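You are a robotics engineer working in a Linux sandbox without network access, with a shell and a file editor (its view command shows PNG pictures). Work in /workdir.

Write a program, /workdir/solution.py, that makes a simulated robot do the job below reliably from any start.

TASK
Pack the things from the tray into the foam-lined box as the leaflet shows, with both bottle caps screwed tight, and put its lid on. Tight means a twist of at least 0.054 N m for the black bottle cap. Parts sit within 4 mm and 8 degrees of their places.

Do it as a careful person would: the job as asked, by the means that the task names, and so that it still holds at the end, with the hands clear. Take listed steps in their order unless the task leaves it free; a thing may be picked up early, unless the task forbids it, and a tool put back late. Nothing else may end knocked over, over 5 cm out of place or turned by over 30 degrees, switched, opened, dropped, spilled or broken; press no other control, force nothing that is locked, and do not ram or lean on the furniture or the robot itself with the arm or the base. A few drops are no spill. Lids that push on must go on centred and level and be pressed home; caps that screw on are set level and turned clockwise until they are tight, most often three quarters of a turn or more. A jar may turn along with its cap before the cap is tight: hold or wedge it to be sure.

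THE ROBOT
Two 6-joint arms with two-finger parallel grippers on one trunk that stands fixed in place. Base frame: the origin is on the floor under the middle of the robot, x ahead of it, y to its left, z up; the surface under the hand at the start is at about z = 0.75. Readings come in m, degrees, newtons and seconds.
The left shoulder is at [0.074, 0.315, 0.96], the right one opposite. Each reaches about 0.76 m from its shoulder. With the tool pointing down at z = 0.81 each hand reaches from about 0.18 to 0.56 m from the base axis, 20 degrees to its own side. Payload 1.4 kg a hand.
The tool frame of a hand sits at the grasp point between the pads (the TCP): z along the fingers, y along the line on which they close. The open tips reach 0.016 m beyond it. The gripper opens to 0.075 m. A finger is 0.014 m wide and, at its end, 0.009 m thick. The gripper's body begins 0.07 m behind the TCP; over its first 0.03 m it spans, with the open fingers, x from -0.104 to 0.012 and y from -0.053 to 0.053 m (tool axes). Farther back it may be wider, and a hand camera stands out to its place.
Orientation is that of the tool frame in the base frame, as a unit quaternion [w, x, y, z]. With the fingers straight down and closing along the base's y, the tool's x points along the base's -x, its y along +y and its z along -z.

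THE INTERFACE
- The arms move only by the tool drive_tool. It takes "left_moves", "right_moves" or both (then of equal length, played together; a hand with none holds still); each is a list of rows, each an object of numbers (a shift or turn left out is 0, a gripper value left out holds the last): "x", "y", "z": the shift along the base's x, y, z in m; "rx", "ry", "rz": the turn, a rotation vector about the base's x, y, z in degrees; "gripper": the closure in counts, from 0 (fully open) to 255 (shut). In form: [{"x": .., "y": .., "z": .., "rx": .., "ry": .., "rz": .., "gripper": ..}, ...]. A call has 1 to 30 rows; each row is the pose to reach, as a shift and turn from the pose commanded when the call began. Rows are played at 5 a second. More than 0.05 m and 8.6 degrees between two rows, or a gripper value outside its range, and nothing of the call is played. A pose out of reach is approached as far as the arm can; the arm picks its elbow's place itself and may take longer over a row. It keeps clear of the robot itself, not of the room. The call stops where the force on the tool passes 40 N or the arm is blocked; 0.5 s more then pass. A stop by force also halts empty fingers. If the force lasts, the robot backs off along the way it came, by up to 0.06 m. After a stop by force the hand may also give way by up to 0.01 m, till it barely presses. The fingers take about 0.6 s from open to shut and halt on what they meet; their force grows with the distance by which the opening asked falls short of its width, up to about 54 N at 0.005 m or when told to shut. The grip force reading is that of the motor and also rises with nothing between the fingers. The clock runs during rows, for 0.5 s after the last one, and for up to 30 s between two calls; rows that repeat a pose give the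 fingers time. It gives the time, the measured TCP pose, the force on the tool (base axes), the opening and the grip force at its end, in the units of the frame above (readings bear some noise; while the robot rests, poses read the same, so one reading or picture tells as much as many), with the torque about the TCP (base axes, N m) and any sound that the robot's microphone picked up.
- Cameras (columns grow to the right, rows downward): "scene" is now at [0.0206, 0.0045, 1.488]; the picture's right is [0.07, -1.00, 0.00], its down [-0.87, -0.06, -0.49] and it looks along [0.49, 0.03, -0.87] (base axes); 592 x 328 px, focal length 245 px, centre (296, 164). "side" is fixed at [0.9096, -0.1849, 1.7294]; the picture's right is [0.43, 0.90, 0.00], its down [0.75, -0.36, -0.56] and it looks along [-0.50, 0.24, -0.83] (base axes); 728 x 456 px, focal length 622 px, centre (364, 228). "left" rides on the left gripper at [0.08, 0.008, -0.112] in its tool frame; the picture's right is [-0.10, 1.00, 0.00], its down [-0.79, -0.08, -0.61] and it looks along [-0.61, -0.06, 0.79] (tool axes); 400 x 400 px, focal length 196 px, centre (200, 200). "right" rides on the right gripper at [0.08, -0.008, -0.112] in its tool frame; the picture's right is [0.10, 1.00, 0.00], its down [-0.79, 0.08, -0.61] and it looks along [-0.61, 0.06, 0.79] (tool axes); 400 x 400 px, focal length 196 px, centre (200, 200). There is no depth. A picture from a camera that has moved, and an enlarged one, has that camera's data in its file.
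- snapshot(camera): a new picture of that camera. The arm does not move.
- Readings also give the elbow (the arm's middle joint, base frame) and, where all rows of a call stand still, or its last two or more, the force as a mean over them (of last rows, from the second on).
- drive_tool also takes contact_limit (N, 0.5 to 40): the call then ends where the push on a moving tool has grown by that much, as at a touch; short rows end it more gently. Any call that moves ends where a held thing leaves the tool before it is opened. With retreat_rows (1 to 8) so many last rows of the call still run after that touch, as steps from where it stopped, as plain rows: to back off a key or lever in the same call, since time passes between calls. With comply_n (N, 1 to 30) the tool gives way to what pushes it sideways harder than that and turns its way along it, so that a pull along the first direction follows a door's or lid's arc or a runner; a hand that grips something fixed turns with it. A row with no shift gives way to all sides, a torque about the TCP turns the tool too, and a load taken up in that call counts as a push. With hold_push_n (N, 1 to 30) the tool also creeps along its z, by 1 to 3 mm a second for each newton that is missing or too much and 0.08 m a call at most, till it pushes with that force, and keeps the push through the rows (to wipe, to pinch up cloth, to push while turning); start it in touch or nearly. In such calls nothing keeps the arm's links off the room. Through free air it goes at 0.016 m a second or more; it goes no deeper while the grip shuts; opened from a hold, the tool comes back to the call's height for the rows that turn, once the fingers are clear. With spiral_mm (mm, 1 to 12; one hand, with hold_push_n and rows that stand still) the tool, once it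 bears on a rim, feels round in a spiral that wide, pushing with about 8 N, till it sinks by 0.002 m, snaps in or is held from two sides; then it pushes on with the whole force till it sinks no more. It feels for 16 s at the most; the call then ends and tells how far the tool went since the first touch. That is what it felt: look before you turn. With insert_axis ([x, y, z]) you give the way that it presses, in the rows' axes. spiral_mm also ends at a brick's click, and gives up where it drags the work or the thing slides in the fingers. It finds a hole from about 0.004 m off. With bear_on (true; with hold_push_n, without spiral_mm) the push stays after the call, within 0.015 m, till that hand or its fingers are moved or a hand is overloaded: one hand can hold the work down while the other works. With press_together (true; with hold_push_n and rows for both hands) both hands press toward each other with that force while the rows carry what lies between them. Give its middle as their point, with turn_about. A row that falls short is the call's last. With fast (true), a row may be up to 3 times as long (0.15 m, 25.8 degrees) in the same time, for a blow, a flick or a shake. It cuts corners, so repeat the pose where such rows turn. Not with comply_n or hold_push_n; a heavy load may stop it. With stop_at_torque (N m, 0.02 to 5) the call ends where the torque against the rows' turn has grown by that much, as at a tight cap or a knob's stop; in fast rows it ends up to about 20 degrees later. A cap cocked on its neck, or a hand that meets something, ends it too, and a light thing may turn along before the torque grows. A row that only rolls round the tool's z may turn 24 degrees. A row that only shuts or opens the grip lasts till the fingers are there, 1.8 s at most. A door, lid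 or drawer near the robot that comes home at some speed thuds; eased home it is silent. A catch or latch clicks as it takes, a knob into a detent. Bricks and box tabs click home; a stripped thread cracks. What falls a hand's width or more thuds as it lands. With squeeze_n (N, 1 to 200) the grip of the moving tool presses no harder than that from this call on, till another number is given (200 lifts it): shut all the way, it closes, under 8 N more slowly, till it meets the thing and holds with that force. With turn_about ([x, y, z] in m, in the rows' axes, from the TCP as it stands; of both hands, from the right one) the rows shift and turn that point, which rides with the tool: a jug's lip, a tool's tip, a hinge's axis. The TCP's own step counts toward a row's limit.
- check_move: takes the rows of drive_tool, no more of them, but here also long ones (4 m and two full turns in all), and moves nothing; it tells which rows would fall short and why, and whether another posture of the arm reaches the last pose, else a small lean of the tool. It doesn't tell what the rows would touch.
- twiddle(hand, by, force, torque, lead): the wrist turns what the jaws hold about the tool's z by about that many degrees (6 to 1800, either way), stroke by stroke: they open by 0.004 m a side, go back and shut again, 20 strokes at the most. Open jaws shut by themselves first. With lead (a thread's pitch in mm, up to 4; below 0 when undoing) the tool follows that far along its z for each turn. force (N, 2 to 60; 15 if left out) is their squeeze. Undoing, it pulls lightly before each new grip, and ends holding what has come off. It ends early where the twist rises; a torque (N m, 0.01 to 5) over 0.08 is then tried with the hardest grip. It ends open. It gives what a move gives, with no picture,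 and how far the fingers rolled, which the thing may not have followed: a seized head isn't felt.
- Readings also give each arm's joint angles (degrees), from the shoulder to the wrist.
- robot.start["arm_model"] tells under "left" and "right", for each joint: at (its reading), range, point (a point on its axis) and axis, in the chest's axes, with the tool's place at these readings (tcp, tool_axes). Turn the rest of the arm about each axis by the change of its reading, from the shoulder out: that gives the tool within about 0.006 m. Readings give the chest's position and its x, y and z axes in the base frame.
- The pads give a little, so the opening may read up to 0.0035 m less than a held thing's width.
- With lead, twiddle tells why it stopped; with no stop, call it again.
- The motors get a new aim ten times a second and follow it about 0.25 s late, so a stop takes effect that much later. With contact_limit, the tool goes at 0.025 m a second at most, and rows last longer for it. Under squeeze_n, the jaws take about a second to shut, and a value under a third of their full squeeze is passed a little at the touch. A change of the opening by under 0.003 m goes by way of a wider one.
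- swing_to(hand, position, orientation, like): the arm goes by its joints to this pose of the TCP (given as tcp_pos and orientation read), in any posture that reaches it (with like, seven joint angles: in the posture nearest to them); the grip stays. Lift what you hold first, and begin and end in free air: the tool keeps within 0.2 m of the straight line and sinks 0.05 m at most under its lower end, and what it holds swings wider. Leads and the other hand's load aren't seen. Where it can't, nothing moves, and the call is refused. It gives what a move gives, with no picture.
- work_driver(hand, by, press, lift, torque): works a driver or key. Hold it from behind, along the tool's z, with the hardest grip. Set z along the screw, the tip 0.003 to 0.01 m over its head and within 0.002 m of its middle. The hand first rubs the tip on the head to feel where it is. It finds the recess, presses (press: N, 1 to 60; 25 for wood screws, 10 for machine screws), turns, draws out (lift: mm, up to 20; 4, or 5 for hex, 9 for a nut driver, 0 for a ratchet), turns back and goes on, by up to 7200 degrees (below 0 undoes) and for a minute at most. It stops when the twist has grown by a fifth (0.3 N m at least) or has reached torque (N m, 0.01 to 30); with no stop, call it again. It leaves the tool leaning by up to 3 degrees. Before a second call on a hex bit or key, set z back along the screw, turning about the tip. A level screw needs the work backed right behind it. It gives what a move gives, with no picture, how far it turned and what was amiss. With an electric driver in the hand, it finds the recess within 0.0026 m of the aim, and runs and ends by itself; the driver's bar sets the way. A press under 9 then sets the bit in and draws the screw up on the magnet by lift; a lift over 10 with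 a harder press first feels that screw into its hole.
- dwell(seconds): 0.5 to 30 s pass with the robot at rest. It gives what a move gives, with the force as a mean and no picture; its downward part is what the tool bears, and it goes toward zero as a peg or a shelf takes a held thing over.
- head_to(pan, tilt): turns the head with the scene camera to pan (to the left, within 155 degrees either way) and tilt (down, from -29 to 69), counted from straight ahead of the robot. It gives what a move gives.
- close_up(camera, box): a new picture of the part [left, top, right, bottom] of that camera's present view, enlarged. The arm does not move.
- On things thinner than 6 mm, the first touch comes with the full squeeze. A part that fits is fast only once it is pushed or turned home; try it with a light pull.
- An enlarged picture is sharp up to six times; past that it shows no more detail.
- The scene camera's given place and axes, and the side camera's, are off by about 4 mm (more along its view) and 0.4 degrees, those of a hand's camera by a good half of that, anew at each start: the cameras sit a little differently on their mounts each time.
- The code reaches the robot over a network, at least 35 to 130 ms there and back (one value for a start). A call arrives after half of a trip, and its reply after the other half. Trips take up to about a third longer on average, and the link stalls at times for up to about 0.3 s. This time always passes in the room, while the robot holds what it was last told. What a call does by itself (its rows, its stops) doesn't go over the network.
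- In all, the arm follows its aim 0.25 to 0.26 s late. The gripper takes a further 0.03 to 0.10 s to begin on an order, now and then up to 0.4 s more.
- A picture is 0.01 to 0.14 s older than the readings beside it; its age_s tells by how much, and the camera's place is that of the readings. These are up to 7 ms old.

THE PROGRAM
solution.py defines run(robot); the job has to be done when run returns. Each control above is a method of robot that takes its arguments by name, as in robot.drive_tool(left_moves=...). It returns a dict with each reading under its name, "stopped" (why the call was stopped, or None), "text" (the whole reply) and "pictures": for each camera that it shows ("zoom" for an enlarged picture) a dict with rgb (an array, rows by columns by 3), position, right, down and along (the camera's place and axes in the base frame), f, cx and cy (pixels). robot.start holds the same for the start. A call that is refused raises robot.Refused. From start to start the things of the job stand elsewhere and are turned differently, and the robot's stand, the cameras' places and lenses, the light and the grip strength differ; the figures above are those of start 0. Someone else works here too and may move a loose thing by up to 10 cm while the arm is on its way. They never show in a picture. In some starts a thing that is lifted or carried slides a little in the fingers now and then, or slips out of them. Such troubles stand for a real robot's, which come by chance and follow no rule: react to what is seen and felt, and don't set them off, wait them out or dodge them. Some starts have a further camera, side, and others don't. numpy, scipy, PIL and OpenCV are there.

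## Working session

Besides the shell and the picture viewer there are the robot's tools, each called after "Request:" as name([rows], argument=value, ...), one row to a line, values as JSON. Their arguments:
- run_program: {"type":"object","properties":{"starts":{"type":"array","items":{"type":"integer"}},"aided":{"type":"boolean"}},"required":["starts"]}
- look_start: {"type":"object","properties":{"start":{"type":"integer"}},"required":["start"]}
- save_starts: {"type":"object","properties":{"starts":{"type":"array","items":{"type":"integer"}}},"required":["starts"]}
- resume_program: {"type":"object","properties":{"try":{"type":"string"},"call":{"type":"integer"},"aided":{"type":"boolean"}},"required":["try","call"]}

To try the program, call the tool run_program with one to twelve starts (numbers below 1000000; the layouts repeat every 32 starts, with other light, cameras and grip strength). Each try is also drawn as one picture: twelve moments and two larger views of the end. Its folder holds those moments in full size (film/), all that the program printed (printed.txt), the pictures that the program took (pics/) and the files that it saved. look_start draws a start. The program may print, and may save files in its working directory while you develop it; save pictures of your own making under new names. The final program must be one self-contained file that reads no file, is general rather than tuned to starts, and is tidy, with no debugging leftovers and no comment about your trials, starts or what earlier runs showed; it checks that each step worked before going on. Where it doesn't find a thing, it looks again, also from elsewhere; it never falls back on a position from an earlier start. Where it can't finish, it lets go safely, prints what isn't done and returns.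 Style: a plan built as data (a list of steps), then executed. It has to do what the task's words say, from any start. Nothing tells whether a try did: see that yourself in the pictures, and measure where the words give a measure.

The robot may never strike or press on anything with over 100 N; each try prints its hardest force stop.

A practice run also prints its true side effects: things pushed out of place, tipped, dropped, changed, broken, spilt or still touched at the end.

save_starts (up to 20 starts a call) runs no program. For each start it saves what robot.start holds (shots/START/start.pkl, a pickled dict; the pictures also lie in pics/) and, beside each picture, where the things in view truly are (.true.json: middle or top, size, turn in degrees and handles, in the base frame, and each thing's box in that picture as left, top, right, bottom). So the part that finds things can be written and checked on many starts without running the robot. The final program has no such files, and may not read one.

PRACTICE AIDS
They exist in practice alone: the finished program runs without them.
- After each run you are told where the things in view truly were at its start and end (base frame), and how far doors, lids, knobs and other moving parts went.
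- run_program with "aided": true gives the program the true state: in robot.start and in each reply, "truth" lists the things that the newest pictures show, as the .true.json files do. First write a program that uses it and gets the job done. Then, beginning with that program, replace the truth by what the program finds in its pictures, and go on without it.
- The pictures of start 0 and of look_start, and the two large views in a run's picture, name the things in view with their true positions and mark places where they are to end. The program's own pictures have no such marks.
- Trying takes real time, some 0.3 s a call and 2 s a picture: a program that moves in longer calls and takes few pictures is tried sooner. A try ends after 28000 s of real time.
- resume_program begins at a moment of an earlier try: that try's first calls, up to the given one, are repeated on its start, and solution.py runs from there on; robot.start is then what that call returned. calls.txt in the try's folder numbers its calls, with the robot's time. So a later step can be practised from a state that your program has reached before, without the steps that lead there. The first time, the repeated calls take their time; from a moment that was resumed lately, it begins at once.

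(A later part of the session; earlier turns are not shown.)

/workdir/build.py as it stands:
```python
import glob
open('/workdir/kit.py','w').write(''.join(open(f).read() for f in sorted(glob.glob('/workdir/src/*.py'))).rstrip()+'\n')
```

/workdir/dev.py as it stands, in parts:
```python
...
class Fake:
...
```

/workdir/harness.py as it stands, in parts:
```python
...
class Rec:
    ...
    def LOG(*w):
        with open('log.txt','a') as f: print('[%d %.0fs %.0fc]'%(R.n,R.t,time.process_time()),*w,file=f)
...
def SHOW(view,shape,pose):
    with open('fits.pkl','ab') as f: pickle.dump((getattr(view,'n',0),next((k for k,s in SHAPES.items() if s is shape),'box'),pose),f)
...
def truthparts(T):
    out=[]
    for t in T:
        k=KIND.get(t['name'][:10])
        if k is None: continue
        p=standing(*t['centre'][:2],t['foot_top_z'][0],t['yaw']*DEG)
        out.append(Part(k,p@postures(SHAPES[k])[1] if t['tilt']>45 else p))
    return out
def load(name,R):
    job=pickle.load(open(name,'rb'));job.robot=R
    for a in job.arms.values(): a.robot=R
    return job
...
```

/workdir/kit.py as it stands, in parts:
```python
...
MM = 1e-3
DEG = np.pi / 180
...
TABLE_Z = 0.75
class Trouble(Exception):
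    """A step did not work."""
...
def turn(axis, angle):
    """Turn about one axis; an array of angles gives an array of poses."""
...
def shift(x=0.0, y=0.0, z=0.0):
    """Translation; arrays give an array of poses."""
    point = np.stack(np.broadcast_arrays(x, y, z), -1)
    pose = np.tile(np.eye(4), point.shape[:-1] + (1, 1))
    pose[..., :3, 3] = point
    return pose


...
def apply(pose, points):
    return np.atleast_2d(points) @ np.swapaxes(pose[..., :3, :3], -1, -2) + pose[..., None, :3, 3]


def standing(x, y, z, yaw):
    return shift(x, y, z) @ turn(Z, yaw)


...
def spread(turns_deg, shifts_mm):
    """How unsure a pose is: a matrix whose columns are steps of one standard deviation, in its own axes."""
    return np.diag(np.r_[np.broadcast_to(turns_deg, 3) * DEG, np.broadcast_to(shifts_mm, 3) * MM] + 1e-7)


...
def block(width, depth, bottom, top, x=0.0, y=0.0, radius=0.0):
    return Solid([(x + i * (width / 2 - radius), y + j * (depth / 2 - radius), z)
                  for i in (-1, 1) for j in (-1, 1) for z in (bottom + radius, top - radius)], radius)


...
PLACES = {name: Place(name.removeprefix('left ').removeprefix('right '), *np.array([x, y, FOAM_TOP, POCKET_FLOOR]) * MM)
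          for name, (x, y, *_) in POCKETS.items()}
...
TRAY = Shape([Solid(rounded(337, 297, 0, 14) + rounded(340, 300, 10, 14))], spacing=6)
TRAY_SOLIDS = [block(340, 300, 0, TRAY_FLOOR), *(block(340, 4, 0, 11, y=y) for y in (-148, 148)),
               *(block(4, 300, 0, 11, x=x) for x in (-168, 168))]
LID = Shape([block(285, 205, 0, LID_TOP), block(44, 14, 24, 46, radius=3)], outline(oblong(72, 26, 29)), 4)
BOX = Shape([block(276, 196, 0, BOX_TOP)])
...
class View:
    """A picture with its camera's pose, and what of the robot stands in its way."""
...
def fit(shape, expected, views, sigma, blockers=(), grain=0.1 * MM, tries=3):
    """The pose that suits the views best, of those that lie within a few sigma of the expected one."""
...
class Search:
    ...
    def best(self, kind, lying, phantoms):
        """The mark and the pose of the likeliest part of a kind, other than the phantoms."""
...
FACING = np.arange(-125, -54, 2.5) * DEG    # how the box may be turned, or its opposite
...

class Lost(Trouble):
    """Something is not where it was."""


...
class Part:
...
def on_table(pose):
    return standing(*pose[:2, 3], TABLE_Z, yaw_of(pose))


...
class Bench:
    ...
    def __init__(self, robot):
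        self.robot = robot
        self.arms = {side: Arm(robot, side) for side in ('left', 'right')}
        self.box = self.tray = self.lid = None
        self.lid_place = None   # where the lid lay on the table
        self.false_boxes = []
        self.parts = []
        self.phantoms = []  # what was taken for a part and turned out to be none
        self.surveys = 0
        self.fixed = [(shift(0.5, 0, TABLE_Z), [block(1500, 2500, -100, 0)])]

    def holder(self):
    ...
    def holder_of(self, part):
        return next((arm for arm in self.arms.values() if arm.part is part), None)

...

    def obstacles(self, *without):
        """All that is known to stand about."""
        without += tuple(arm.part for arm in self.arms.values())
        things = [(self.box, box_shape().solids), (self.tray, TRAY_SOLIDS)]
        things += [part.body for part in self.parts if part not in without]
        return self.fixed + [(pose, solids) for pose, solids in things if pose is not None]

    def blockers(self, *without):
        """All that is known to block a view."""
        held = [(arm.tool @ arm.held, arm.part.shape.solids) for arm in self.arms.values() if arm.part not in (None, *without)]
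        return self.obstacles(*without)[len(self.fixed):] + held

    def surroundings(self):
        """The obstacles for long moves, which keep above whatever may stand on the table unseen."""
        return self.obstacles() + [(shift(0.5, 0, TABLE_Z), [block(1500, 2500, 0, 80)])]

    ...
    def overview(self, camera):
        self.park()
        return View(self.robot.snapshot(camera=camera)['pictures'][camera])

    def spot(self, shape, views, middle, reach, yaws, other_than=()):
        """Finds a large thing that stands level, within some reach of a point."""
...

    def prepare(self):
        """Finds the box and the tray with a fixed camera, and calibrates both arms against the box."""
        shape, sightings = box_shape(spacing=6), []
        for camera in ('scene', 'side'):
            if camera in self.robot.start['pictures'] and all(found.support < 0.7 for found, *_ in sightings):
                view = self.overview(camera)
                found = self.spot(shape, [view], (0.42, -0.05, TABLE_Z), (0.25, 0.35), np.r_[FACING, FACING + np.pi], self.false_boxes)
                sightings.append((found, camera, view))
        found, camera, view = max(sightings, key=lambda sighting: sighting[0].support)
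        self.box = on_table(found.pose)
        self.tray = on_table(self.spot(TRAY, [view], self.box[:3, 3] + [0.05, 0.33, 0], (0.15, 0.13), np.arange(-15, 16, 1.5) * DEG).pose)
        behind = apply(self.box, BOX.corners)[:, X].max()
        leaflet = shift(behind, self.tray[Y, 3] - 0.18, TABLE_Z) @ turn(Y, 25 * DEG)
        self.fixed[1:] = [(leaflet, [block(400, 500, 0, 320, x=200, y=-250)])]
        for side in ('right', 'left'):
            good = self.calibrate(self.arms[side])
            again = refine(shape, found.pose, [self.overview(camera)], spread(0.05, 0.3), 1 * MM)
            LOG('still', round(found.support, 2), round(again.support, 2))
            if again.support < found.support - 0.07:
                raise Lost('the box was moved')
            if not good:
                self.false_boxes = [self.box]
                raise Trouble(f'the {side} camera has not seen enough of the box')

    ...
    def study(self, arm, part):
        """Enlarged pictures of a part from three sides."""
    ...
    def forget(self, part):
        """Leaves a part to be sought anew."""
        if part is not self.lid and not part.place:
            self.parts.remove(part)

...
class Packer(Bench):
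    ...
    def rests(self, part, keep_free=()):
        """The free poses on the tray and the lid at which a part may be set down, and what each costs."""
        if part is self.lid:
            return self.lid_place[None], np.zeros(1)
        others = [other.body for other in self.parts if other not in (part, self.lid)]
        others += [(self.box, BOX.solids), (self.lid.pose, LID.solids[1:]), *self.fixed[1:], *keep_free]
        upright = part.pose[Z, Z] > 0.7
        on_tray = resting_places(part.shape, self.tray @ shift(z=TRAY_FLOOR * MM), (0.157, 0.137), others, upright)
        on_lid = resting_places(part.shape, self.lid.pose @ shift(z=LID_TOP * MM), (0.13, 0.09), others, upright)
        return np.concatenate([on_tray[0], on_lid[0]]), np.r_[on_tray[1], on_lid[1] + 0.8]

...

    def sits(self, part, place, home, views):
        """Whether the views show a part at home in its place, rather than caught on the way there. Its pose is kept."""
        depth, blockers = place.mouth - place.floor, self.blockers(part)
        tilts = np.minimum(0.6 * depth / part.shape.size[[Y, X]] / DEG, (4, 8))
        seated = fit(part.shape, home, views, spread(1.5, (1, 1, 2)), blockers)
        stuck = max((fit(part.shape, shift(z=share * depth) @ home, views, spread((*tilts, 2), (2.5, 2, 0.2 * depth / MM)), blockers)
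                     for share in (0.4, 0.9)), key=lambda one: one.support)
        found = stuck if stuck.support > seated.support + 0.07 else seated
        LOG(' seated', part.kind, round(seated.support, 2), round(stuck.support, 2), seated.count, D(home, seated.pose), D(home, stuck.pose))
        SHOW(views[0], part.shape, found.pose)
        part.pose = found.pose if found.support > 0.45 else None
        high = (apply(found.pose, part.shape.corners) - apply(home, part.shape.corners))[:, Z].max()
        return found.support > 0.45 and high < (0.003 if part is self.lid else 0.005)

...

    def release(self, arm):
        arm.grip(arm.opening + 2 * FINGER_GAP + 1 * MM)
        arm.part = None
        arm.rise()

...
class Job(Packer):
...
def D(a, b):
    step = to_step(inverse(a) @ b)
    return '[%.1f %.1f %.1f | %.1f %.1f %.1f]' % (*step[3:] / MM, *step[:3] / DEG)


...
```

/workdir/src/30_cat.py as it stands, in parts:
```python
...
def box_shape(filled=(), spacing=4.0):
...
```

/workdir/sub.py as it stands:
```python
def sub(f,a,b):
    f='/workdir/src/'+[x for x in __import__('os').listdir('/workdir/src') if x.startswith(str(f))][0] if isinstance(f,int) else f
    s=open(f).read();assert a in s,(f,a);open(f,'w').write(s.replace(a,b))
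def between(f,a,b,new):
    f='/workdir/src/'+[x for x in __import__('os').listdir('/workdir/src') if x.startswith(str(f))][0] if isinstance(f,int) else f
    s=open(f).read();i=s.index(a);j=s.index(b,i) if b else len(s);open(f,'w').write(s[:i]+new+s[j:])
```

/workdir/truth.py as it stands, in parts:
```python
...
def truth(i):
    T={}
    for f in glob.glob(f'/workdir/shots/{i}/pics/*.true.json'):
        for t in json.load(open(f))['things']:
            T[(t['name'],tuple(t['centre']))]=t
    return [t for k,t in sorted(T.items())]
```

```bash
cd /workdir; python - <<'E'
from sub import *
between(70,"    def prepare(self):","        for side in ('right', 'left'):",'''    def prepare(self):
        """Finds the box and the tray with the fixed cameras, and calibrates both arms against the box."""
        shape, facings = box_shape(spacing=6), np.r_[FACING, FACING + np.pi]
        views = {camera: self.overview(camera) for camera in ('scene', 'side') if camera in self.robot.start['pictures']}
        boxes = {camera: self.spot(shape, [view], (0.42, -0.05, TABLE_Z), (0.25, 0.35), facings, self.false_boxes)
                 for camera, view in views.items()}
        camera, found = max(boxes.items(), key=lambda item: item[1].support)
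        self.box = on_table(found.pose)
        self.leaflet_x = apply(self.box, BOX.corners)[:, X].max()
        trays = [self.spot(TRAY, [view], self.box[:3, 3] + [0.05, 0.33, 0], (0.15, 0.13), np.arange(-15, 16, 1.5) * DEG)
                 for view in views.values()]
        self.tray = on_table(max(trays, key=lambda tray: tray.support).pose)
''')
sub(70,'''        self.fixed = [(shift(0.5, 0, TABLE_Z), [block(1500, 2500, -100, 0)])]
''','''        self.leaflet_x = None   # the leaflet leans back from here, behind the box and on the right of the tray
''')
sub(70,'''    def obstacles(self, *without):
        """All that is known to stand about."""
        without += tuple(arm.part for arm in self.arms.values())
        things = [(self.box, box_shape().solids), (self.tray, TRAY_SOLIDS)]
        things += [part.body for part in self.parts if part not in without]
        return self.fixed + [(pose, solids) for pose, solids in things if pose is not None]
''','''    def leaflet(self):
        return shift(self.leaflet_x, self.tray[Y, 3] - 0.18, TABLE_Z) @ turn(Y, 25 * DEG), LEAFLET_SOLIDS

    def things(self, *without):
        """The box, the tray and the parts that no hand holds."""
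        return [(self.box, box_shape().solids), (self.tray, TRAY_SOLIDS),
                *(part.body for part in self.parts if part not in without and not self.holder_of(part))]

    def obstacles(self, *without):
        """All that is known to stand about."""
        return [TABLE] if self.tray is None else [TABLE, self.leaflet(), *self.things(*without)]
''')
sub(70,"return self.obstacles(*without)[len(self.fixed):] + held","return self.things(*without) + held")
sub(70,"return self.obstacles() + [(shift(0.5, 0, TABLE_Z), [block(1500, 2500, 0, 80)])]","return self.obstacles() + [TABLE_LOAD]")
sub(70,'''

class Lost(Trouble):''','''TABLE = shift(0.5, 0, TABLE_Z), [block(1500, 2500, -100, 0)]
TABLE_LOAD = shift(0.5, 0, TABLE_Z), [block(1500, 2500, 0, 80)]
LEAFLET_SOLIDS = [block(400, 500, 0, 320, x=200, y=-250)]


class Lost(Trouble):''')
sub(75,"*self.fixed[1:], *keep_free","self.leaflet(), *keep_free")
between(75,"    def sits(self","    def release",'''    def seat_fit(self, part, place, home, views):
        """How a part shows in its place: at home or, if the views clearly say so, caught on the way there."""
        depth, blockers = place.mouth - place.floor, self.blockers(part)
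        tilts = np.minimum(0.6 * depth / part.shape.size[[Y, X]] / DEG, (4, 8))
        seated = fit(part.shape, home, views, spread(1.5, (1, 1, 2)), blockers)
        stuck = max((fit(part.shape, shift(z=share * depth) @ home, views, spread((*tilts, 2), (2.5, 2, 0.2 * depth / MM)), blockers)
                     for share in (0.4, 0.9)), key=lambda one: one.support)
        found = stuck if stuck.support > seated.support + 0.07 else seated
        LOG(' seated', part.kind, round(seated.support, 2), round(stuck.support, 2), seated.count, D(home, seated.pose), D(home, stuck.pose))
        SHOW(views[0], part.shape, found.pose)
        high = (apply(found.pose, part.shape.corners) - apply(home, part.shape.corners))[:, Z].max()
        return found, found.support > 0.45 and high < (0.003 if part is self.lid else 0.005)

    def check_seat(self, arm, part, name, home, views):
        """Counts a part as packed if it has settled at a pose in the box's frame; in doubt it looks from all sides."""
        place, home = PLACES[name], self.box @ home
        found, sits = self.seat_fit(part, place, home, views)
        if not sits:
            part.pose, part.place = shift(z=(place.mouth - place.floor) / 2) @ home, None
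            found, sits = self.seat_fit(part, place, home, self.study(arm, part))
        if not sits:
            part.pose = found.pose
            if found.support < 0.45:
                self.forget(part)
            raise Trouble(f'the {part.kind} is not in its place')
        part.pose, part.place = home, name

''')
E
grep -n "fixed" src/*.py; python build.py; cat > t17.py <<'E'
from dev import *
from harness import truthparts
def mkjob(i):
    s=pickle.load(open(f'shots/{i}/start.pkl','rb'));job=Job(Fake(s));job.park=lambda *a:None;T=truth(i);b=[t for t in T if 'box' in t['name']][0]
    f=f'shots/{i}/furn.pkl';job.box=standing(*b['centre'][:2],.75,b['yaw']*DEG)
    if not os.path.exists(f):
        V=[View(s['pictures'][c]) for c in ('scene','side')];best=lambda *a:on_table(max((job.spot(a[0],[v],*a[1:]) for v in V),key=lambda f:f.support*f.count/(f.count+50)).pose)
        pickle.dump((best(TRAY,job.box[:3,3]+[0.05,0.33,0],(0.15,0.13),np.arange(-15,16,1.5)*DEG),best(LID,job.box[:3,3]-[0,.33,0],(.08,.08),np.arange(-110,-70,2.5)*DEG)),open(f,'wb'))
    job.tray,lid=pickle.load(open(f,'rb'))
    job.lid=Part('lid',lid);job.lid_place=lid;job.leaflet_x=apply(job.box,BOX.corners)[:,X].max()
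    job.parts=[job.lid]+truthparts(T);return job
E
(python t13.py $(seq 0 2 31) > o1.txt 2>&1 &) ; python t13.py $(seq 1 2 31) > o2.txt 2>&1 ; sleep 20; cat o1.txt o2.txt
```

```text
src/70_job.py:132:        """Finds the box and the tray with the fixed cameras, and calibrates both arms against the box."""
0 17s 17  tebo:L0. brbo:L15. soap:L31~/ batt:L15/ batt:L15~/ char:L0. adap:L15. heat:L30. rere:L30. whre:L30. grtu:L0. whtu:L15. thre:L30 thre:R0. plas:L15. cobu:L0. lid:R15.
2 30s 28  tebo:R30. brbo:L30/ soap:L0 soap:R30. batt:L36~ batt:L30/ batt:L33~ batt:R30/ char:L0 char:R30. adap:L30 adap:L15. heat:L61~ heat:R30. rere:L0 rere:R30. whre:L30 whre:L0 whre:R30. grtu:L10~ grtu:R30. whtu:L15. thre:L15 thre:R15 thre:R0. plas:L15. cobu:L45. lid:R0.
4 18s 21  tebo:L15. brbo:L15 brbo:L15. soap:L30/ batt:L31~ batt:L15/ batt:L61~ batt:L45/ char:L30. adap:L0. heat:L30 heat:L15. rere:R15. whre:L30. grtu:L30. whtu:L15. thre:L0 thre:R15. plas:L15. cobu:L30. lid:R0.
6 24s 18  tebo:L15. brbo:L15. soap:L30/ batt:L0/ !!['right battery'] char:L15. adap:L0. heat:L15. rere:L30. whre:L46~ whre:R30. grtu:L15. whtu:L15. thre:L0 thre:R30 thre:R0. plas:L15. cobu:L15. lid:R0.
8 15s 19  tebo:L0. brbo:L15. soap:L30. batt:L30/ batt:L15/ char:L15. adap:L0. heat:L30 heat:L15. rere:L30. whre:L48~ whre:L30. grtu:L0. whtu:L15. thre:L45 thre:R0. plas:L15. cobu:L30. lid:R15.
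10 17s 18  tebo:L30/ brbo:L15. soap:L30/ batt:L30/ batt:L45/ char:L30. adap:L0. heat:L15. rere:L45. whre:L46~ whre:R15. grtu:L30. whtu:R0. thre:L0 thre:R0. plas:L15. cobu:R30. lid:R0.
12 13s 17  tebo:L0. brbo:R0. soap:L30. batt:L0/ batt:L30/ char:L15. adap:L0. heat:L30. rere:L30. whre:L30. grtu:L15. whtu:R0. thre:L0 thre:R0. plas:L15. cobu:R15. lid:R0.
14 14s 18  tebo:L0. brbo:L15. soap:L30. batt:L0/ batt:L25~ batt:L15/ char:L0. adap:L15. heat:L15. rere:L30. whre:L30. grtu:L0. whtu:L15. thre:L15 thre:R0. plas:L15. cobu:L15. lid:R0.
16 20s 20  tebo:L15. brbo:L15. soap:L30. batt:L20~/ batt:L31~ batt:L15/ char:L0. adap:L45 adap:L0. heat:L30. rere:L15. whre:L60~ whre:L30. grtu:L15. whtu:L10~. thre:L60 thre:R0. plas:L15. cobu:L15. lid:R15.
18 13s 17  tebo:L0. brbo:L15. soap:L30. batt:L15/ batt:L30/ char:L15. adap:L0. heat:L15. rere:L30. whre:L45. grtu:L15. whtu:L15. thre:L0 thre:R15. plas:L15. cobu:L15. lid:R0.
20 21s 22  tebo:L0. brbo:L15. soap:L30. batt:L48~ batt:L0/ batt:L48~ batt:L45/ char:L15. adap:L30 adap:L0. heat:L60 heat:L15. rere:L30. whre:L61~ whre:L30. grtu:L15. whtu:L15. thre:L45 thre:R0. plas:L15. cobu:L30. lid:R15.
22 12s 17  tebo:L0. brbo:L15. soap:L0/ batt:L0/ batt:L15/ char:L0. adap:L0. heat:L15. rere:L30. whre:L30. grtu:L0. whtu:L15. thre:L45 thre:R15. plas:L15. cobu:L0. lid:R0.
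24 16s 20  tebo:L15. brbo:L15. soap:L30. batt:L31~ batt:L0/ cobu:L30* batt:L41~ batt:L30/ char:L15. adap:L0. heat:L15. rere:L30. whre:L30. grtu:L0. whtu:L0. thre:L30 thre:R0. plas:L15. cobu:L15. lid:R30.
26 12s 17  tebo:L15. brbo:L15. soap:L30. batt:L0/ batt:L30/ char:L15. adap:L0. heat:L30. rere:L30. whre:L30. grtu:L15. whtu:R15. thre:L0 thre:R0. plas:L15. cobu:L30. lid:R0.
28 18s 20  tebo:L0. brbo:L15. soap:L30. batt:L25~/ batt:L25~/ char:L0. adap:L45 adap:L0. heat:L48~ heat:L15. rere:L15. whre:L30. grtu:L0. whtu:L15. thre:L30 thre:R0. plas:L0 plas:L15. cobu:L0. lid:R15.
30 23s 23  tebo:L30/ brbo:L15. soap:L30. batt:L36~ batt:L15/ batt:L64~ batt:L45/ char:L30. adap:L30 adap:L0. heat:L30 heat:L15. rere:L45. whre:L61~ whre:L30. grtu:L30. whtu:L15. thre:L0 thre:R30 thre:R0. plas:L15. cobu:L30. lid:R15.
1 13s 17  tebo:L0. brbo:L15. soap:L30. batt:L15/ batt:L30/ char:L30. adap:L15. heat:L15. rere:L30. whre:L45. grtu:L15. whtu:L15. thre:L0 thre:R0. plas:L15. cobu:L30. lid:R0.
3 32s 25  brbo:R30. heat:L30* tebo:L25~ tebo:R0. soap:L18~ soap:R30. batt:L31~/ batt:L61~ batt:R30/ char:L30 char:R15. adap:L15. heat:L30. rere:L15 rere:R0. whre:L30 whre:R15. grtu:L61~ grtu:R0. whtu:L15. thre:L15 thre:R0. plas:L15. cobu:L45. lid:R0.
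5 32s 24  tebo:L15 tebo:R0. brbo:L30. soap:L30 soap:R30. batt:L48~ batt:R30/ batt:L61~ batt:R30/ char:L15 char:R15. adap:L30 adap:R30. !!['heater'] rere:L0 rere:R15. whre:L31~ whre:R15. grtu:L45. whtu:L30. thre:L30 thre:R0. plas:L15. cobu:R45. lid:R0.
7 20s 20  tebo:L0. brbo:L15. soap:L30/ batt:L30/ batt:L18~ batt:L45/ char:L30. adap:L15. heat:L45 heat:L15. rere:L30. whre:L30. grtu:L15. whtu:L15. thre:L45 thre:R0. plas:L30 plas:L15. cobu:L45. lid:R0.
9 17s 19  tebo:L0. brbo:L15. soap:L30. batt:L0/ batt:L45/ char:R15. adap:L0. heat:L46~ heat:L15. rere:L30. whre:L15 whre:L30. grtu:L30. whtu:R15. thre:L15 thre:R0. plas:L15. cobu:L30. lid:R0.
11 23s 25  tebo:R30. brbo:R30/ soap:L45/ batt:L18~ batt:R30/ batt:L36~/ char:L30 char:R0. adap:L15 adap:R30. heat:L48~ heat:R30. rere:L15 rere:R15. whre:L30 whre:R30. grtu:L0 grtu:R0. whtu:R30. thre:L0 thre:R0. plas:R15. cobu:L15 cobu:R0. lid:R0.
13 18s 20  tebo:L0. brbo:L15. soap:L30. batt:L10~/ batt:L61~ batt:L30/ char:L15. adap:L0. heat:L15. rere:L30. whre:L45 whre:R30. grtu:L15. whtu:L15. thre:L0 thre:R0. plas:L30 plas:L15. cobu:L15. lid:R0.
15 16s 18  tebo:L30. brbo:L30. soap:L30. batt:L0/ batt:L61~ batt:R0/ char:L15. adap:L0. heat:L15. rere:L30. whre:L30. grtu:L0. whtu:L18~/ thre:L15 thre:R15. plas:L15. cobu:L15. lid:R0.
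17 11s 17  tebo:L0. brbo:L15. soap:L30. batt:L0/ batt:L30/ char:L15. adap:L15. heat:L30. rere:L30. whre:L30. grtu:L15. whtu:L15. thre:L15 thre:R0. plas:L15. cobu:L15. lid:R0.
19 16s 19  tebo:L15. brbo:R30. soap:L30. batt:L30/ batt:L33~ batt:R30/ char:L30. adap:L30. heat:L15. rere:L45. whre:L46~ whre:R30. grtu:L30. whtu:L15. thre:L45 thre:R0. plas:L15. cobu:L30. lid:R0.
21 13s 18  tebo:L0. brbo:L15 brbo:L15. soap:L30. batt:L0/ batt:L15/ char:L30. adap:L0. heat:L15. rere:L30. whre:L30. grtu:L0. whtu:L15. thre:L15 thre:R15. plas:L15. cobu:L0. lid:R0.
23 14s 17  tebo:L0. brbo:L15. soap:L30. batt:L15/ batt:L30/ char:L15. adap:L0. heat:L15. rere:L30. whre:L45. grtu:L30. whtu:L15. thre:L15 thre:R15. plas:L15. cobu:L15. lid:R0.
25 17s 19  tebo:L0. brbo:L15. soap:L30. batt:L30/ batt:L20~ batt:L30/ char:L30. adap:L0. heat:L15. rere:L30. whre:L30 whre:L30. grtu:L15. whtu:L0. thre:L0 thre:R15. plas:L15. cobu:L30. lid:R0.
27 16s 18  tebo:L15. brbo:L15. soap:L30/ batt:L15/ batt:L31~ batt:R30/ char:L30. adap:L30. heat:L15. rere:L45. whre:L30. grtu:L30. whtu:L15. thre:L15 thre:R0. plas:L15. cobu:L45. lid:R0.
29 26s 24  tebo:L30. brbo:L30/ soap:L15. batt:L25~ batt:R30/ batt:L61~ batt:L0/ char:L46~ char:L15. adap:L45. heat:L30. rere:L30 rere:L0. whre:L45 whre:L15. grtu:L30. whtu:L45/ thre:L0 thre:R30 thre:R15. plas:L0 plas:R30. cobu:L15. lid:R0.
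31 14s 17  tebo:L15. brbo:L0~ brbo:L15. soap:L30. batt:L15/ batt:L45/ char:L30. adap:L0. heat:L15. rere:L45. whre:L30. grtu:L30. whtu:L15. thre:R0. plas:L15. cobu:L30. lid:R0.
```

Request:
run_program(starts=[103,104,105,106])

```text
start 103: the program ran to its end; ended at 2302 s after 896 calls; force stops 1, the hardest at 40 N; side effects: none; picture: runs/029_start103/film.png
truly, at the start (base frame, m): foam-lined travel box middle [0.413, -0.06, 0.795], turned -84.0 degrees; brown bath oil bottle middle [0.348, 0.232, 0.785], turned -157.0 degrees; teal mouthwash bottle middle [0.443, 0.21, 0.785], turned -14.0 degrees; blue travel battery middle [0.618, 0.433, 0.783], turned -5.0 degrees; blue travel battery middle [0.623, 0.195, 0.787], turned -90.0 degrees; pink soap carton middle [0.513, 0.279, 0.782], turned 138.0 degrees; black travel adaptor middle [0.587, 0.334, 0.785], turned -8.0 degrees; white mat heater middle [0.71, 0.29, 0.786], turned -68.0 degrees; orange cube charger middle [0.492, 0.214, 0.782], turned 22.0 degrees; white cable reel middle [0.535, 0.166, 0.784], turned 80.0 degrees; red cable reel middle [0.466, 0.341, 0.784], turned 43.0 degrees; white shower gel tube middle [0.538, 0.231, 0.792], turned 106.0 degrees; green hand cream tube middle [0.373, 0.373, 0.792], turned 141.0 degrees; yellow plaster carton middle [0.617, 0.284, 0.779], turned 3.0 degrees; purple cotton bud carton middle [0.575, 0.144, 0.79], turned -18.0 degrees; beige thread carton middle [0.431, 0.298, 0.777], turned -90.0 degrees
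truly, at the end (base frame, m): foam-lined travel box middle [0.413, -0.06, 0.795], turned -84.0 degrees; brown bath oil bottle middle [0.356, -0.048, 0.791], turned 96.0 degrees; teal mouthwash bottle middle [0.359, -0.083, 0.791], turned 96.0 degrees; blue travel battery middle [0.618, 0.433, 0.783], turned -5.0 degrees; blue travel battery middle [0.623, 0.195, 0.787], turned -90.0 degrees; pink soap carton middle [0.513, 0.279, 0.782], turned 138.0 degrees; black travel adaptor middle [0.587, 0.334, 0.785], turned -8.0 degrees; white mat heater middle [0.71, 0.29, 0.786], turned -68.0 degrees; orange cube charger middle [0.492, 0.214, 0.782], turned 22.0 degrees; white cable reel middle [0.535, 0.166, 0.784], turned 80.0 degrees; red cable reel middle [0.466, 0.341, 0.784], turned 43.0 degrees; white shower gel tube middle [0.538, 0.231, 0.792], turned 106.0 degrees; green hand cream tube middle [0.373, 0.373, 0.792], turned 141.0 degrees; yellow plaster carton middle [0.617, 0.284, 0.779], turned 3.0 degrees; purple cotton bud carton middle [0.575, 0.144, 0.79], turned -18.0 degrees; beige thread carton middle [0.431, 0.298, 0.777], turned -90.0 degrees
Trouble in "find the parts": not found: teal bottle, soap, thread, white tube
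Trouble in "find the parts": the left arm was stopped: stopped in row 23 (left hand): the force on the tool passed its limit at 40 N (the readings are from after the stop); the commanded pose is now the measured one
Trouble in "find the parts": the left arm was stopped: stopped in row 17 (left hand): the arm was blocked; the commanded pose is now the measured one
Trouble in "find the parts": not found: soap, white tube
Trouble in "screw on the teal bottle's cap": no hand can turn the cap
Trouble in "screw on the teal bottle's cap": no hand can turn the cap
Trouble in "screw on the teal bottle's cap": no hand can turn the cap
Trouble in "screw on the teal bottle's cap": no hand can turn the cap
Trouble in "screw on the teal bottle's cap": not found: soap
Trouble in "screw on the teal bottle's cap": no hand can turn the cap
Trouble in "screw on the teal bottle's cap": no hand can turn the cap
Not done: screw on the teal bottle's cap; screw on the brown bottle's cap; pack the soap and the batteries; pack the plugs; pack the reels; pack the tubes; pack the cartons; check the box and put the lid on; take the hands away

start 104: the program ran to its end; ended at 763 s after 398 calls; force stops 0; side effects: none; picture: runs/029_start104/film.png
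truly, at the start (base frame, m): foam-lined travel box middle [0.384, 0.053, 0.795], turned -88.0 degrees; brown bath oil bottle middle [0.556, 0.44, 0.785], turned -175.0 degrees; teal mouthwash bottle middle [0.315, 0.415, 0.785], turned -62.0 degrees; blue travel battery middle [0.571, 0.565, 0.783], turned 8.0 degrees; blue travel battery middle [0.573, 0.295, 0.787], turned -90.0 degrees; pink soap carton middle [0.475, 0.404, 0.782], turned 176.0 degrees; black travel adaptor middle [0.509, 0.46, 0.785], turned -90.0 degrees; white mat heater middle [0.656, 0.321, 0.786], turned -88.0 degrees; orange cube charger middle [0.526, 0.334, 0.782], turned -168.0 degrees; white cable reel middle [0.669, 0.226, 0.78], turned -10.0 degrees; red cable reel middle [0.442, 0.482, 0.784], turned -160.0 degrees; white shower gel tube middle [0.381, 0.265, 0.792], turned -90.0 degrees; green hand cream tube middle [0.381, 0.465, 0.792], turned -90.0 degrees; yellow plaster carton middle [0.305, 0.349, 0.779], turned -43.0 degrees; purple cotton bud carton middle [0.322, 0.243, 0.79], turned 122.0 degrees; beige thread carton middle [0.403, 0.37, 0.777], turned 20.0 degrees
truly, at the end (base frame, m): foam-lined travel box middle [0.384, 0.053, 0.795], turned -88.0 degrees; brown bath oil bottle middle [0.329, 0.069, 0.791], turned 92.0 degrees; teal mouthwash bottle middle [0.33, 0.034, 0.791], turned -89.0 degrees; blue travel battery middle [0.571, 0.565, 0.783], turned 8.0 degrees; blue travel battery middle [0.573, 0.295, 0.787], turned -90.0 degrees; pink soap carton middle [0.475, 0.404, 0.782], turned 176.0 degrees; black travel adaptor middle [0.509, 0.46, 0.785], turned -90.0 degrees; white mat heater middle [0.656, 0.321, 0.786], turned -88.0 degrees; orange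 cube charger middle [0.526, 0.334, 0.782], turned -168.0 degrees; white cable reel middle [0.669, 0.226, 0.78], turned -10.0 degrees; red cable reel middle [0.442, 0.482, 0.784], turned -160.0 degrees; white shower gel tube middle [0.381, 0.265, 0.792], turned -90.0 degrees; green hand cream tube middle [0.381, 0.465, 0.792], turned -90.0 degrees; yellow plaster carton middle [0.305, 0.349, 0.779], turned -43.0 degrees; purple cotton bud carton middle [0.322, 0.243, 0.79], turned 122.0 degrees; beige thread carton middle [0.403, 0.37, 0.777], turned 20.0 degrees
Trouble in "screw on the teal bottle's cap": no hand can turn the cap
Trouble in "screw on the teal bottle's cap": no hand can turn the cap
Trouble in "screw on the teal bottle's cap": no hand can turn the cap
Trouble in "screw on the teal bottle's cap": no hand can turn the cap
Trouble in "screw on the teal bottle's cap": no hand can turn the cap
Trouble in "screw on the teal bottle's cap": no hand can turn the cap
Trouble in "screw on the teal bottle's cap": no hand can turn the cap
Not done: screw on the teal bottle's cap; screw on the brown bottle's cap; pack the soap and the batteries; pack the plugs; pack the reels; pack the tubes; pack the cartons; check the box and put the lid on; take the hands away

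start 105: the program ran to its end; ended at 829 s after 429 calls; force stops 0; side effects: none; picture: runs/029_start105/film.png
truly, at the start (base frame, m): foam-lined travel box middle [0.365, -0.093, 0.795], turned -89.0 degrees; brown bath oil bottle middle [0.424, 0.323, 0.785], turned -6.0 degrees; teal mouthwash bottle middle [0.34, 0.228, 0.785], turned 85.0 degrees; blue travel battery middle [0.573, 0.285, 0.787], turned -90.0 degrees; blue travel battery middle [0.573, 0.145, 0.787], turned -90.0 degrees; pink soap carton middle [0.445, 0.245, 0.782], turned -90.0 degrees; black travel adaptor middle [0.507, 0.291, 0.785], turned -60.0 degrees; white mat heater middle [0.658, 0.112, 0.786], turned -163.0 degrees; orange cube charger middle [0.297, 0.092, 0.782], turned 116.0 degrees; white cable reel middle [0.509, 0.12, 0.784], turned -90.0 degrees; red cable reel middle [0.528, 0.208, 0.784], turned 113.0 degrees; white shower gel tube middle [0.381, 0.115, 0.792], turned -90.0 degrees; green hand cream tube middle [0.476, 0.183, 0.792], turned 133.0 degrees; yellow plaster carton middle [0.332, 0.153, 0.779], turned 51.0 degrees; purple cotton bud carton middle [0.469, 0.127, 0.79], turned 32.0 degrees; beige thread carton middle [0.298, 0.345, 0.777], turned 152.0 degrees
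truly, at the end (base frame, m): foam-lined travel box middle [0.365, -0.093, 0.795], turned -89.0 degrees; brown bath oil bottle middle [0.311, -0.076, 0.791], turned -89.0 degrees; teal mouthwash bottle middle [0.311, -0.111, 0.791], turned 91.0 degrees; blue travel battery middle [0.573, 0.285, 0.787], turned -90.0 degrees; blue travel battery middle [0.573, 0.145, 0.787], turned -90.0 degrees; pink soap carton middle [0.445, 0.245, 0.782], turned -90.0 degrees; black travel adaptor middle [0.507, 0.291, 0.785], turned -60.0 degrees; white mat heater middle [0.658, 0.112, 0.786], turned -163.0 degrees; orange cube charger middle [0.297, 0.092, 0.782], turned 116.0 degrees; white cable reel middle [0.509, 0.12, 0.784], turned -90.0 degrees; red cable reel middle [0.528, 0.208, 0.784], turned 113.0 degrees; white shower gel tube middle [0.381, 0.115, 0.792], turned -90.0 degrees; green hand cream tube middle [0.476, 0.183, 0.792], turned 133.0 degrees; yellow plaster carton middle [0.332, 0.153, 0.779], turned 51.0 degrees; purple cotton bud carton middle [0.469, 0.127, 0.79], turned 32.0 degrees; beige thread carton middle [0.298, 0.345, 0.777], turned 152.0 degrees
Trouble in "screw on the teal bottle's cap": no hand can turn the cap
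Trouble in "screw on the teal bottle's cap": no hand can turn the cap
Trouble in "screw on the teal bottle's cap": no hand can turn the cap
Trouble in "screw on the teal bottle's cap": no hand can turn the cap
Trouble in "screw on the teal bottle's cap": no hand can turn the cap
Trouble in "screw on the teal bottle's cap": no hand can turn the cap
Trouble in "screw on the teal bottle's cap": no hand can turn the cap
Not done: screw on the teal bottle's cap; screw on the brown bottle's cap; pack the soap and the batteries; pack the plugs; pack the reels; pack the tubes; pack the cartons; check the box and put the lid on; take the hands away

start 106: the program ran to its end; ended at 822 s after 429 calls; force stops 0; side effects: none; picture: runs/029_start106/film.png
truly, at the start (base frame, m): foam-lined travel box middle [0.373, -0.149, 0.795], turned -89.0 degrees; brown bath oil bottle middle [0.365, 0.137, 0.785], turned -30.0 degrees; teal mouthwash bottle middle [0.317, 0.198, 0.785], turned -90.0 degrees; blue travel battery middle [0.573, 0.235, 0.787], turned -90.0 degrees; blue travel battery middle [0.578, 0.073, 0.787], turned 94.0 degrees; pink soap carton middle [0.465, 0.167, 0.782], turned -67.0 degrees; black travel adaptor middle [0.487, 0.382, 0.781], turned -130.0 degrees; white mat heater middle [0.509, 0.165, 0.79], turned -90.0 degrees; orange cube charger middle [0.508, 0.058, 0.782], turned 16.0 degrees; white cable reel middle [0.66, 0.082, 0.78], turned 30.0 degrees; red cable reel middle [0.445, 0.265, 0.784], turned -90.0 degrees; white shower gel tube middle [0.386, 0.033, 0.792], turned -56.0 degrees; green hand cream tube middle [0.381, 0.265, 0.792], turned -90.0 degrees; yellow plaster carton middle [0.306, 0.148,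 0.779], turned 139.0 degrees; purple cotton bud carton middle [0.445, 0.065, 0.79], turned -90.0 degrees; beige thread carton middle [0.381, 0.198, 0.777], turned -90.0 degrees
truly, at the end (base frame, m): foam-lined travel box middle [0.373, -0.149, 0.795], turned -89.0 degrees; brown bath oil bottle middle [0.319, -0.132, 0.791], turned -89.0 degrees; teal mouthwash bottle middle [0.318, -0.169, 0.791], turned -89.0 degrees; blue travel battery middle [0.573, 0.235, 0.787], turned -90.0 degrees; blue travel battery middle [0.578, 0.073, 0.787], turned 94.0 degrees; pink soap carton middle [0.465, 0.167, 0.782], turned -67.0 degrees; black travel adaptor middle [0.487, 0.382, 0.781], turned -130.0 degrees; white mat heater middle [0.509, 0.165, 0.79], turned -90.0 degrees; orange cube charger middle [0.508, 0.058, 0.782], turned 16.0 degrees; white cable reel middle [0.66, 0.082, 0.78], turned 30.0 degrees; red cable reel middle [0.445, 0.265, 0.784], turned -90.0 degrees; white shower gel tube middle [0.386, 0.033, 0.792], turned -56.0 degrees; green hand cream tube middle [0.381, 0.265, 0.792], turned -90.0 degrees; yellow plaster carton middle [0.306, 0.148, 0.779], turned 139.0 degrees; purple cotton bud carton middle [0.445, 0.065, 0.79], turned -90.0 degrees; beige thread carton middle [0.381, 0.198, 0.777], turned -90.0 degrees
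Trouble in "screw on the teal bottle's cap": no hand can turn the cap
Trouble in "screw on the teal bottle's cap": no hand can turn the cap
Trouble in "screw on the teal bottle's cap": no hand can turn the cap
Trouble in "screw on the teal bottle's cap": no hand can turn the cap
Trouble in "screw on the teal bottle's cap": no hand can turn the cap
Trouble in "screw on the teal bottle's cap": no hand can turn the cap
Trouble in "screw on the teal bottle's cap": no hand can turn the cap
Not done: screw on the teal bottle's cap; screw on the brown bottle's cap; pack the soap and the batteries; pack the plugs; pack the reels; pack the tubes; pack the cartons; check the box and put the lid on; take the hands away
```

```bash
cd /workdir; head -120 runs/029_start103/log.txt | cut -c1-200
```

```text
[0 0s 1c] == find the box and calibrate the arms 1
[4 6s 1c] spot 0.91 648 [ 0.415 -0.07   0.749] -84.2880478429818
[4 6s 2c] spot 0.89 740 [ 0.417 -0.056  0.751] -83.9635998399247
[4 6s 2c] spot 0.89 254 [0.499 0.255 0.749] 0.2167849744604701
[4 6s 3c] spot 0.94 208 [0.499 0.27  0.755] 0.10773966743302454
[24 38s 6c] cal right [0.6 0.4 0.5 0.3 0.4 0.4 0.3 0.6 0.7 0.9]
[26 42s 6c] still 0.91 0.91
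[46 74s 10c] cal left [6.  0.5 1.1 0.7 0.6 0.3 0.8 0.7 3.7 0.6]
[48 79s 10c] still 0.91 0.91
[48 79s 10c] saved 1
[48 79s 10c] == find the lid 1
[55 91s 11c] spot 0.9 757 [ 0.41 -0.39  0.75] -92.3182213181589
[55 91s 11c] saved 2
[55 91s 11c] == find the parts 1
[83 150s 12c] tray 0.76 1062 [2.2 -12.8 -1.2 | 0.0 -0.1 -0.1]
[83 150s 15c] seek battery True 0.92 [0.624 0.424 0.749] 1.0
[83 150s 16c] seek battery True 0.91 [0.628 0.185 0.755] 1.0
[83 150s 18c] seek teal bottle True 0.7 [0.445 0.201 0.754] 1.0
[83 150s 21c] seek red reel True 0.74 [0.471 0.333 0.753] 1.0
[83 150s 21c] seek cotton buds True 0.93 [0.579 0.134 0.755] 1.0
[83 150s 22c] seek soap True 0.78 [0.519 0.269 0.753] 1.0
[83 150s 22c] seek charger True 0.81 [0.496 0.204 0.753] 1.0
[83 150s 23c] seek green tube True 0.96 [0.376 0.365 0.754] 1.0
[83 150s 23c] seek plasters True 0.85 [0.622 0.274 0.753] 1.0
[83 150s 25c] seek thread True 0.73 [0.434 0.289 0.754] 1.0
[83 150s 26c] seek brown bottle True 0.74 [0.351 0.225 0.755] 1.0
[83 150s 27c] seek adaptor True 0.91 [0.594 0.325 0.753] 1.0
[83 150s 28c] seek heater True 0.84 [0.72  0.279 0.75 ] 1.0
[83 150s 29c] seek white reel True 0.92 [0.54  0.156 0.755] 1.0
[83 150s 31c] seek white tube True 0.78 [0.543 0.221 0.753] 1.0
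[83 150s 31c] seek cap True 0.94 [0.348 0.289 0.754] 1.0
[83 150s 31c] seek cap True 0.93 [0.443 0.151 0.754] 1.0
[83 150s 40c] seek teal bottle False 0.7 [0.445 0.201 0.754] 1.0
[90 191s 40c] confirm teal bottle 0.45 402 [2.3 -0.8 0.3 | -0.2 -1.2 6.7]
[90 191s 50c] seek red reel False 0.74 [0.471 0.333 0.753] 1.0
[97 216s 51c] confirm red reel 0.5 281 [0.1 0.4 0.0 | -0.7 -0.0 0.7]
[97 216s 58c] seek soap False 0.78 [0.519 0.269 0.753] 1.0
[104 237s 58c] confirm soap 0.38 307 [2.3 1.5 0.3 | 0.5 -0.1 3.6]
[104 237s 64c] seek thread False 0.74 [0.434 0.289 0.754] 1.0
[111 258s 64c] confirm thread 0.45 228 [-0.9 0.3 -0.5 | 0.4 0.7 -1.1]
[111 258s 73c] seek brown bottle False 0.74 [0.351 0.225 0.755] 1.0
[118 282s 73c] confirm brown bottle 0.68 400 [-1.2 -0.4 0.4 | 0.3 0.6 -3.2]
[118 282s 84c] seek white tube False 0.78 [0.543 0.221 0.753] 1.0
[125 308s 84c] confirm white tube 0.47 448 [1.5 -0.1 0.7 | 0.7 0.7 -3.9]
[125 308s 93c] seek teal bottle False 0.58 [0.431 0.212 0.767] -0.0
[125 308s 101c] seek soap False 0.64 [0.503 0.282 0.772] 0.0
[132 339s 101c] confirm soap 0.2 335 [-0.2 -0.0 1.9 | 6.4 -0.0 1.1]
[132 339s 108c] seek thread False 0.65 [0.42  0.098 0.76 ] -0.0
[139 361s 108c] confirm thread 0.23 275 [-0.2 -1.2 -1.2 | 0.8 -0.0 -0.2]
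[139 361s 121c] seek white tube False 0.76 [0.419 0.63  0.764] -0.0
[146 388s 121c] confirm white tube 0.3 371 [0.3 1.5 -1.2 | 3.1 -0.0 0.4]
[166 432s 126c] seek teal bottle True 0.48 [ 0.362 -0.079  0.78 ] 1.0
[166 432s 128c] seek soap True 0.5 [0.596 0.054 0.749] 1.0
[166 432s 130c] seek thread True 0.52 [ 0.53  -0.291  0.75 ] 1.0
[166 432s 133c] seek white tube True 0.68 [ 0.582 -0.003  0.75 ] 1.0
[166 432s 145c] seek teal bottle False 0.57 [ 0.584 -0.087  0.761] -0.0
[166 432s 154c] seek soap False 0.65 [0.59  0.071 0.759] -0.0
[173 475s 154c] confirm soap 0.36 367 [4.4 -0.7 2.4 | -0.0 0.5 -2.1]
[173 475s 161c] seek thread False 0.63 [ 0.56  -0.267  0.758] -0.0
[179 496s 162c] confirm thread 0.23 262 [-6.7 -0.9 1.2 | -0.1 0.5 -0.1]
[179 496s 171c] seek white tube False 0.76 [0.602 0.118 0.763] -0.0
[186 519s 171c] confirm white tube 0.34 245 [-0.7 0.5 0.5 | -0.2 1.4 0.0]
[186 519s 182c] seek teal bottle False 0.57 [ 0.584 -0.087  0.761] -0.0
[186 519s 191c] seek soap False 0.64 [0.583 0.07  0.766] -0.0
[193 555s 192c] confirm soap 0.35 372 [-0.2 -0.4 3.2 | -0.4 -0.2 0.1]
[193 555s 199c] seek thread False 0.61 [ 0.559 -0.31   0.758] -0.0
[199 576s 199c] confirm thread 0.3 302 [0.1 -3.7 3.7 | -1.8 0.2 0.8]
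[199 576s 208c] seek white tube False 0.76 [0.587 0.06  0.766] -0.0
[208 601s 209c] confirm white tube 0.38 305 [-1.2 -1.1 0.4 | -1.2 -0.4 0.0]
[227 638s 213c] seek teal bottle True 0.32 [ 0.584 -0.266  0.75 ] 1.0
[227 638s 215c] seek soap True 0.42 [ 0.592 -0.204  0.75 ] 1.0
[227 638s 217c] seek thread True 0.44 [ 0.267 -0.441  0.75 ] 1.0
[227 638s 221c] seek white tube True 0.61 [ 0.574 -0.157  0.75 ] 1.0
[227 638s 231c] seek teal bottle False 0.47 [ 0.583 -0.29   0.763] -0.0
[227 638s 239c] seek soap False 0.51 [ 0.59  -0.222  0.761] 0.0
[227 638s 246c] seek thread False 0.54 [ 0.271 -0.286  0.76 ] -0.0
[227 638s 259c] seek white tube False 0.61 [ 0.574 -0.157  0.75 ] 1.0
[234 682s 259c] confirm white tube 0.32 372 [-1.8 -1.9 -0.1 | -0.1 -0.0 -0.2]
[234 682s 269c] seek teal bottle False 0.47 [ 0.583 -0.29   0.763] -0.0
[234 682s 277c] seek soap False 0.51 [ 0.59  -0.222  0.761] 0.0
[234 682s 285c] seek thread False 0.54 [ 0.271 -0.286  0.76 ] -0.0
[234 682s 297c] seek white tube False 0.6 [ 0.579 -0.201  0.76 ] -0.0
[241 727s 298c] confirm white tube 0.37 353 [0.7 -0.5 1.5 | 1.1 0.3 0.2]
[241 727s 298c] TROUBLE find the parts Trouble('not found: teal bottle, soap, thread, white tube') survey:1522<attempt:2121
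[241 727s 298c] == find the parts 2
[247 740s 299c] spot 0.93 1539 [ 0.415 -0.07   0.75 ] -84.32458633406237
[247 740s 299c] follow [-0.4 -0.2 -0.2 | -0.0 -0.0 -0.0]
[253 755s 301c] spot 0.89 847 [ 0.411 -0.388  0.75 ] -92.26856003080246
[261 773s 301c] TROUBLE find the parts Trouble('the left arm was stopped: stopped in row 23 (left hand): the force on the tool passed its limit at 40 N (the readings are from after the stop); the comm
[261 773s 301c] == find the parts 2
[262 778s 301c] TROUBLE find the parts Trouble('the left arm was stopped: stopped in row 17 (left hand): the arm was blocked; the commanded pose is now the measured one') travel:872<park:1368<call:137
[262 778s 301c] == find the parts 2
[269 792s 303c] spot 0.94 1535 [ 0.415 -0.069  0.75 ] -84.29318384456667
[269 792s 303c] follow [-0.1 0.1 -0.1 | 0.0 0.0 0.0]
[275 807s 304c] spot 0.93 847 [ 0.41  -0.389  0.75 ] -92.16039269602062
[304 862s 305c] tray 0.76 780 [0.1 -0.1 0.8 | -0.0 0.0 -0.2]
[304 862s 306c] gone battery 0.41583823070328074 1198
[304 862s 306c] gone battery 0.43931698164583854 932
[304 862s 306c] gone adaptor 0.42779326392570133 1124
[304 862s 309c] seek battery True 0.82 [0.632 0.427 0.751] 1.0
[304 862s 312c] seek battery True 0.71 [0.636 0.185 0.755] 1.0
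[304 862s 312c] seek teal bottle True 0.98 [0.447 0.202 0.753] 1.0
[304 862s 314c] seek soap True 0.73 [0.526 0.271 0.755] 1.0
[304 862s 315c] seek thread True 0.91 [0.435 0.29  0.753] 1.0
[304 862s 315c] seek adaptor True 0.87 [0.6   0.327 0.756] 1.0
[304 862s 317c] seek white tube True 0.77 [0.552 0.221 0.754] 1.0
[304 862s 330c] seek battery False 0.71 [0.636 0.185 0.755] 1.0
[310 900s 331c] confirm battery 0.71 918 [1.1 7.7 -0.9 | -0.2 0.1 -0.1]
[310 900s 339c] seek soap False 0.73 [0.526 0.271 0.755] 1.0
[317 922s 339c] confirm soap 0.35 325 [4.0 5.6 -0.0 | -0.3 0.6 -0.2]
[317 922s 348c] seek white tube False 0.77 [0.552 0.221 0.754] 1.0
[324 946s 349c] confirm white tube 0.49 375 [0.3 7.9 -0.4 | -1.4 -0.3 7.8]
[324 946s 357c] seek soap False 0.59 [0.525 0.262 0.754] 1.0
[324 946s 368c] seek white tube False 0.71 [0.745 0.525 0.75 ] 1.0
[330 978s 368c] confirm white tube 0.26 397 [-2.2 1.4 -0.1 | -0.8 -0.2 0.1]
[350 1024s 373c] seek soap True 0.48 [ 0.425 -0.125  0.78 ] 1.0
[350 1024s 376c] seek white tube True 0.64 [0.572 0.115 0.75 ] 1.0
[350 1024s 384c] seek soap False 0.58 [0.583 0.07  0.767] 0.0
[350 1024s 393c] seek white tube False 0.74 [0.43  0.063 0.788] -0.1
[357 1062s 394c] confirm white tube 0.21 266 [2.8 0.2 4.2 | 0.1 2.8 -0.2]
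```

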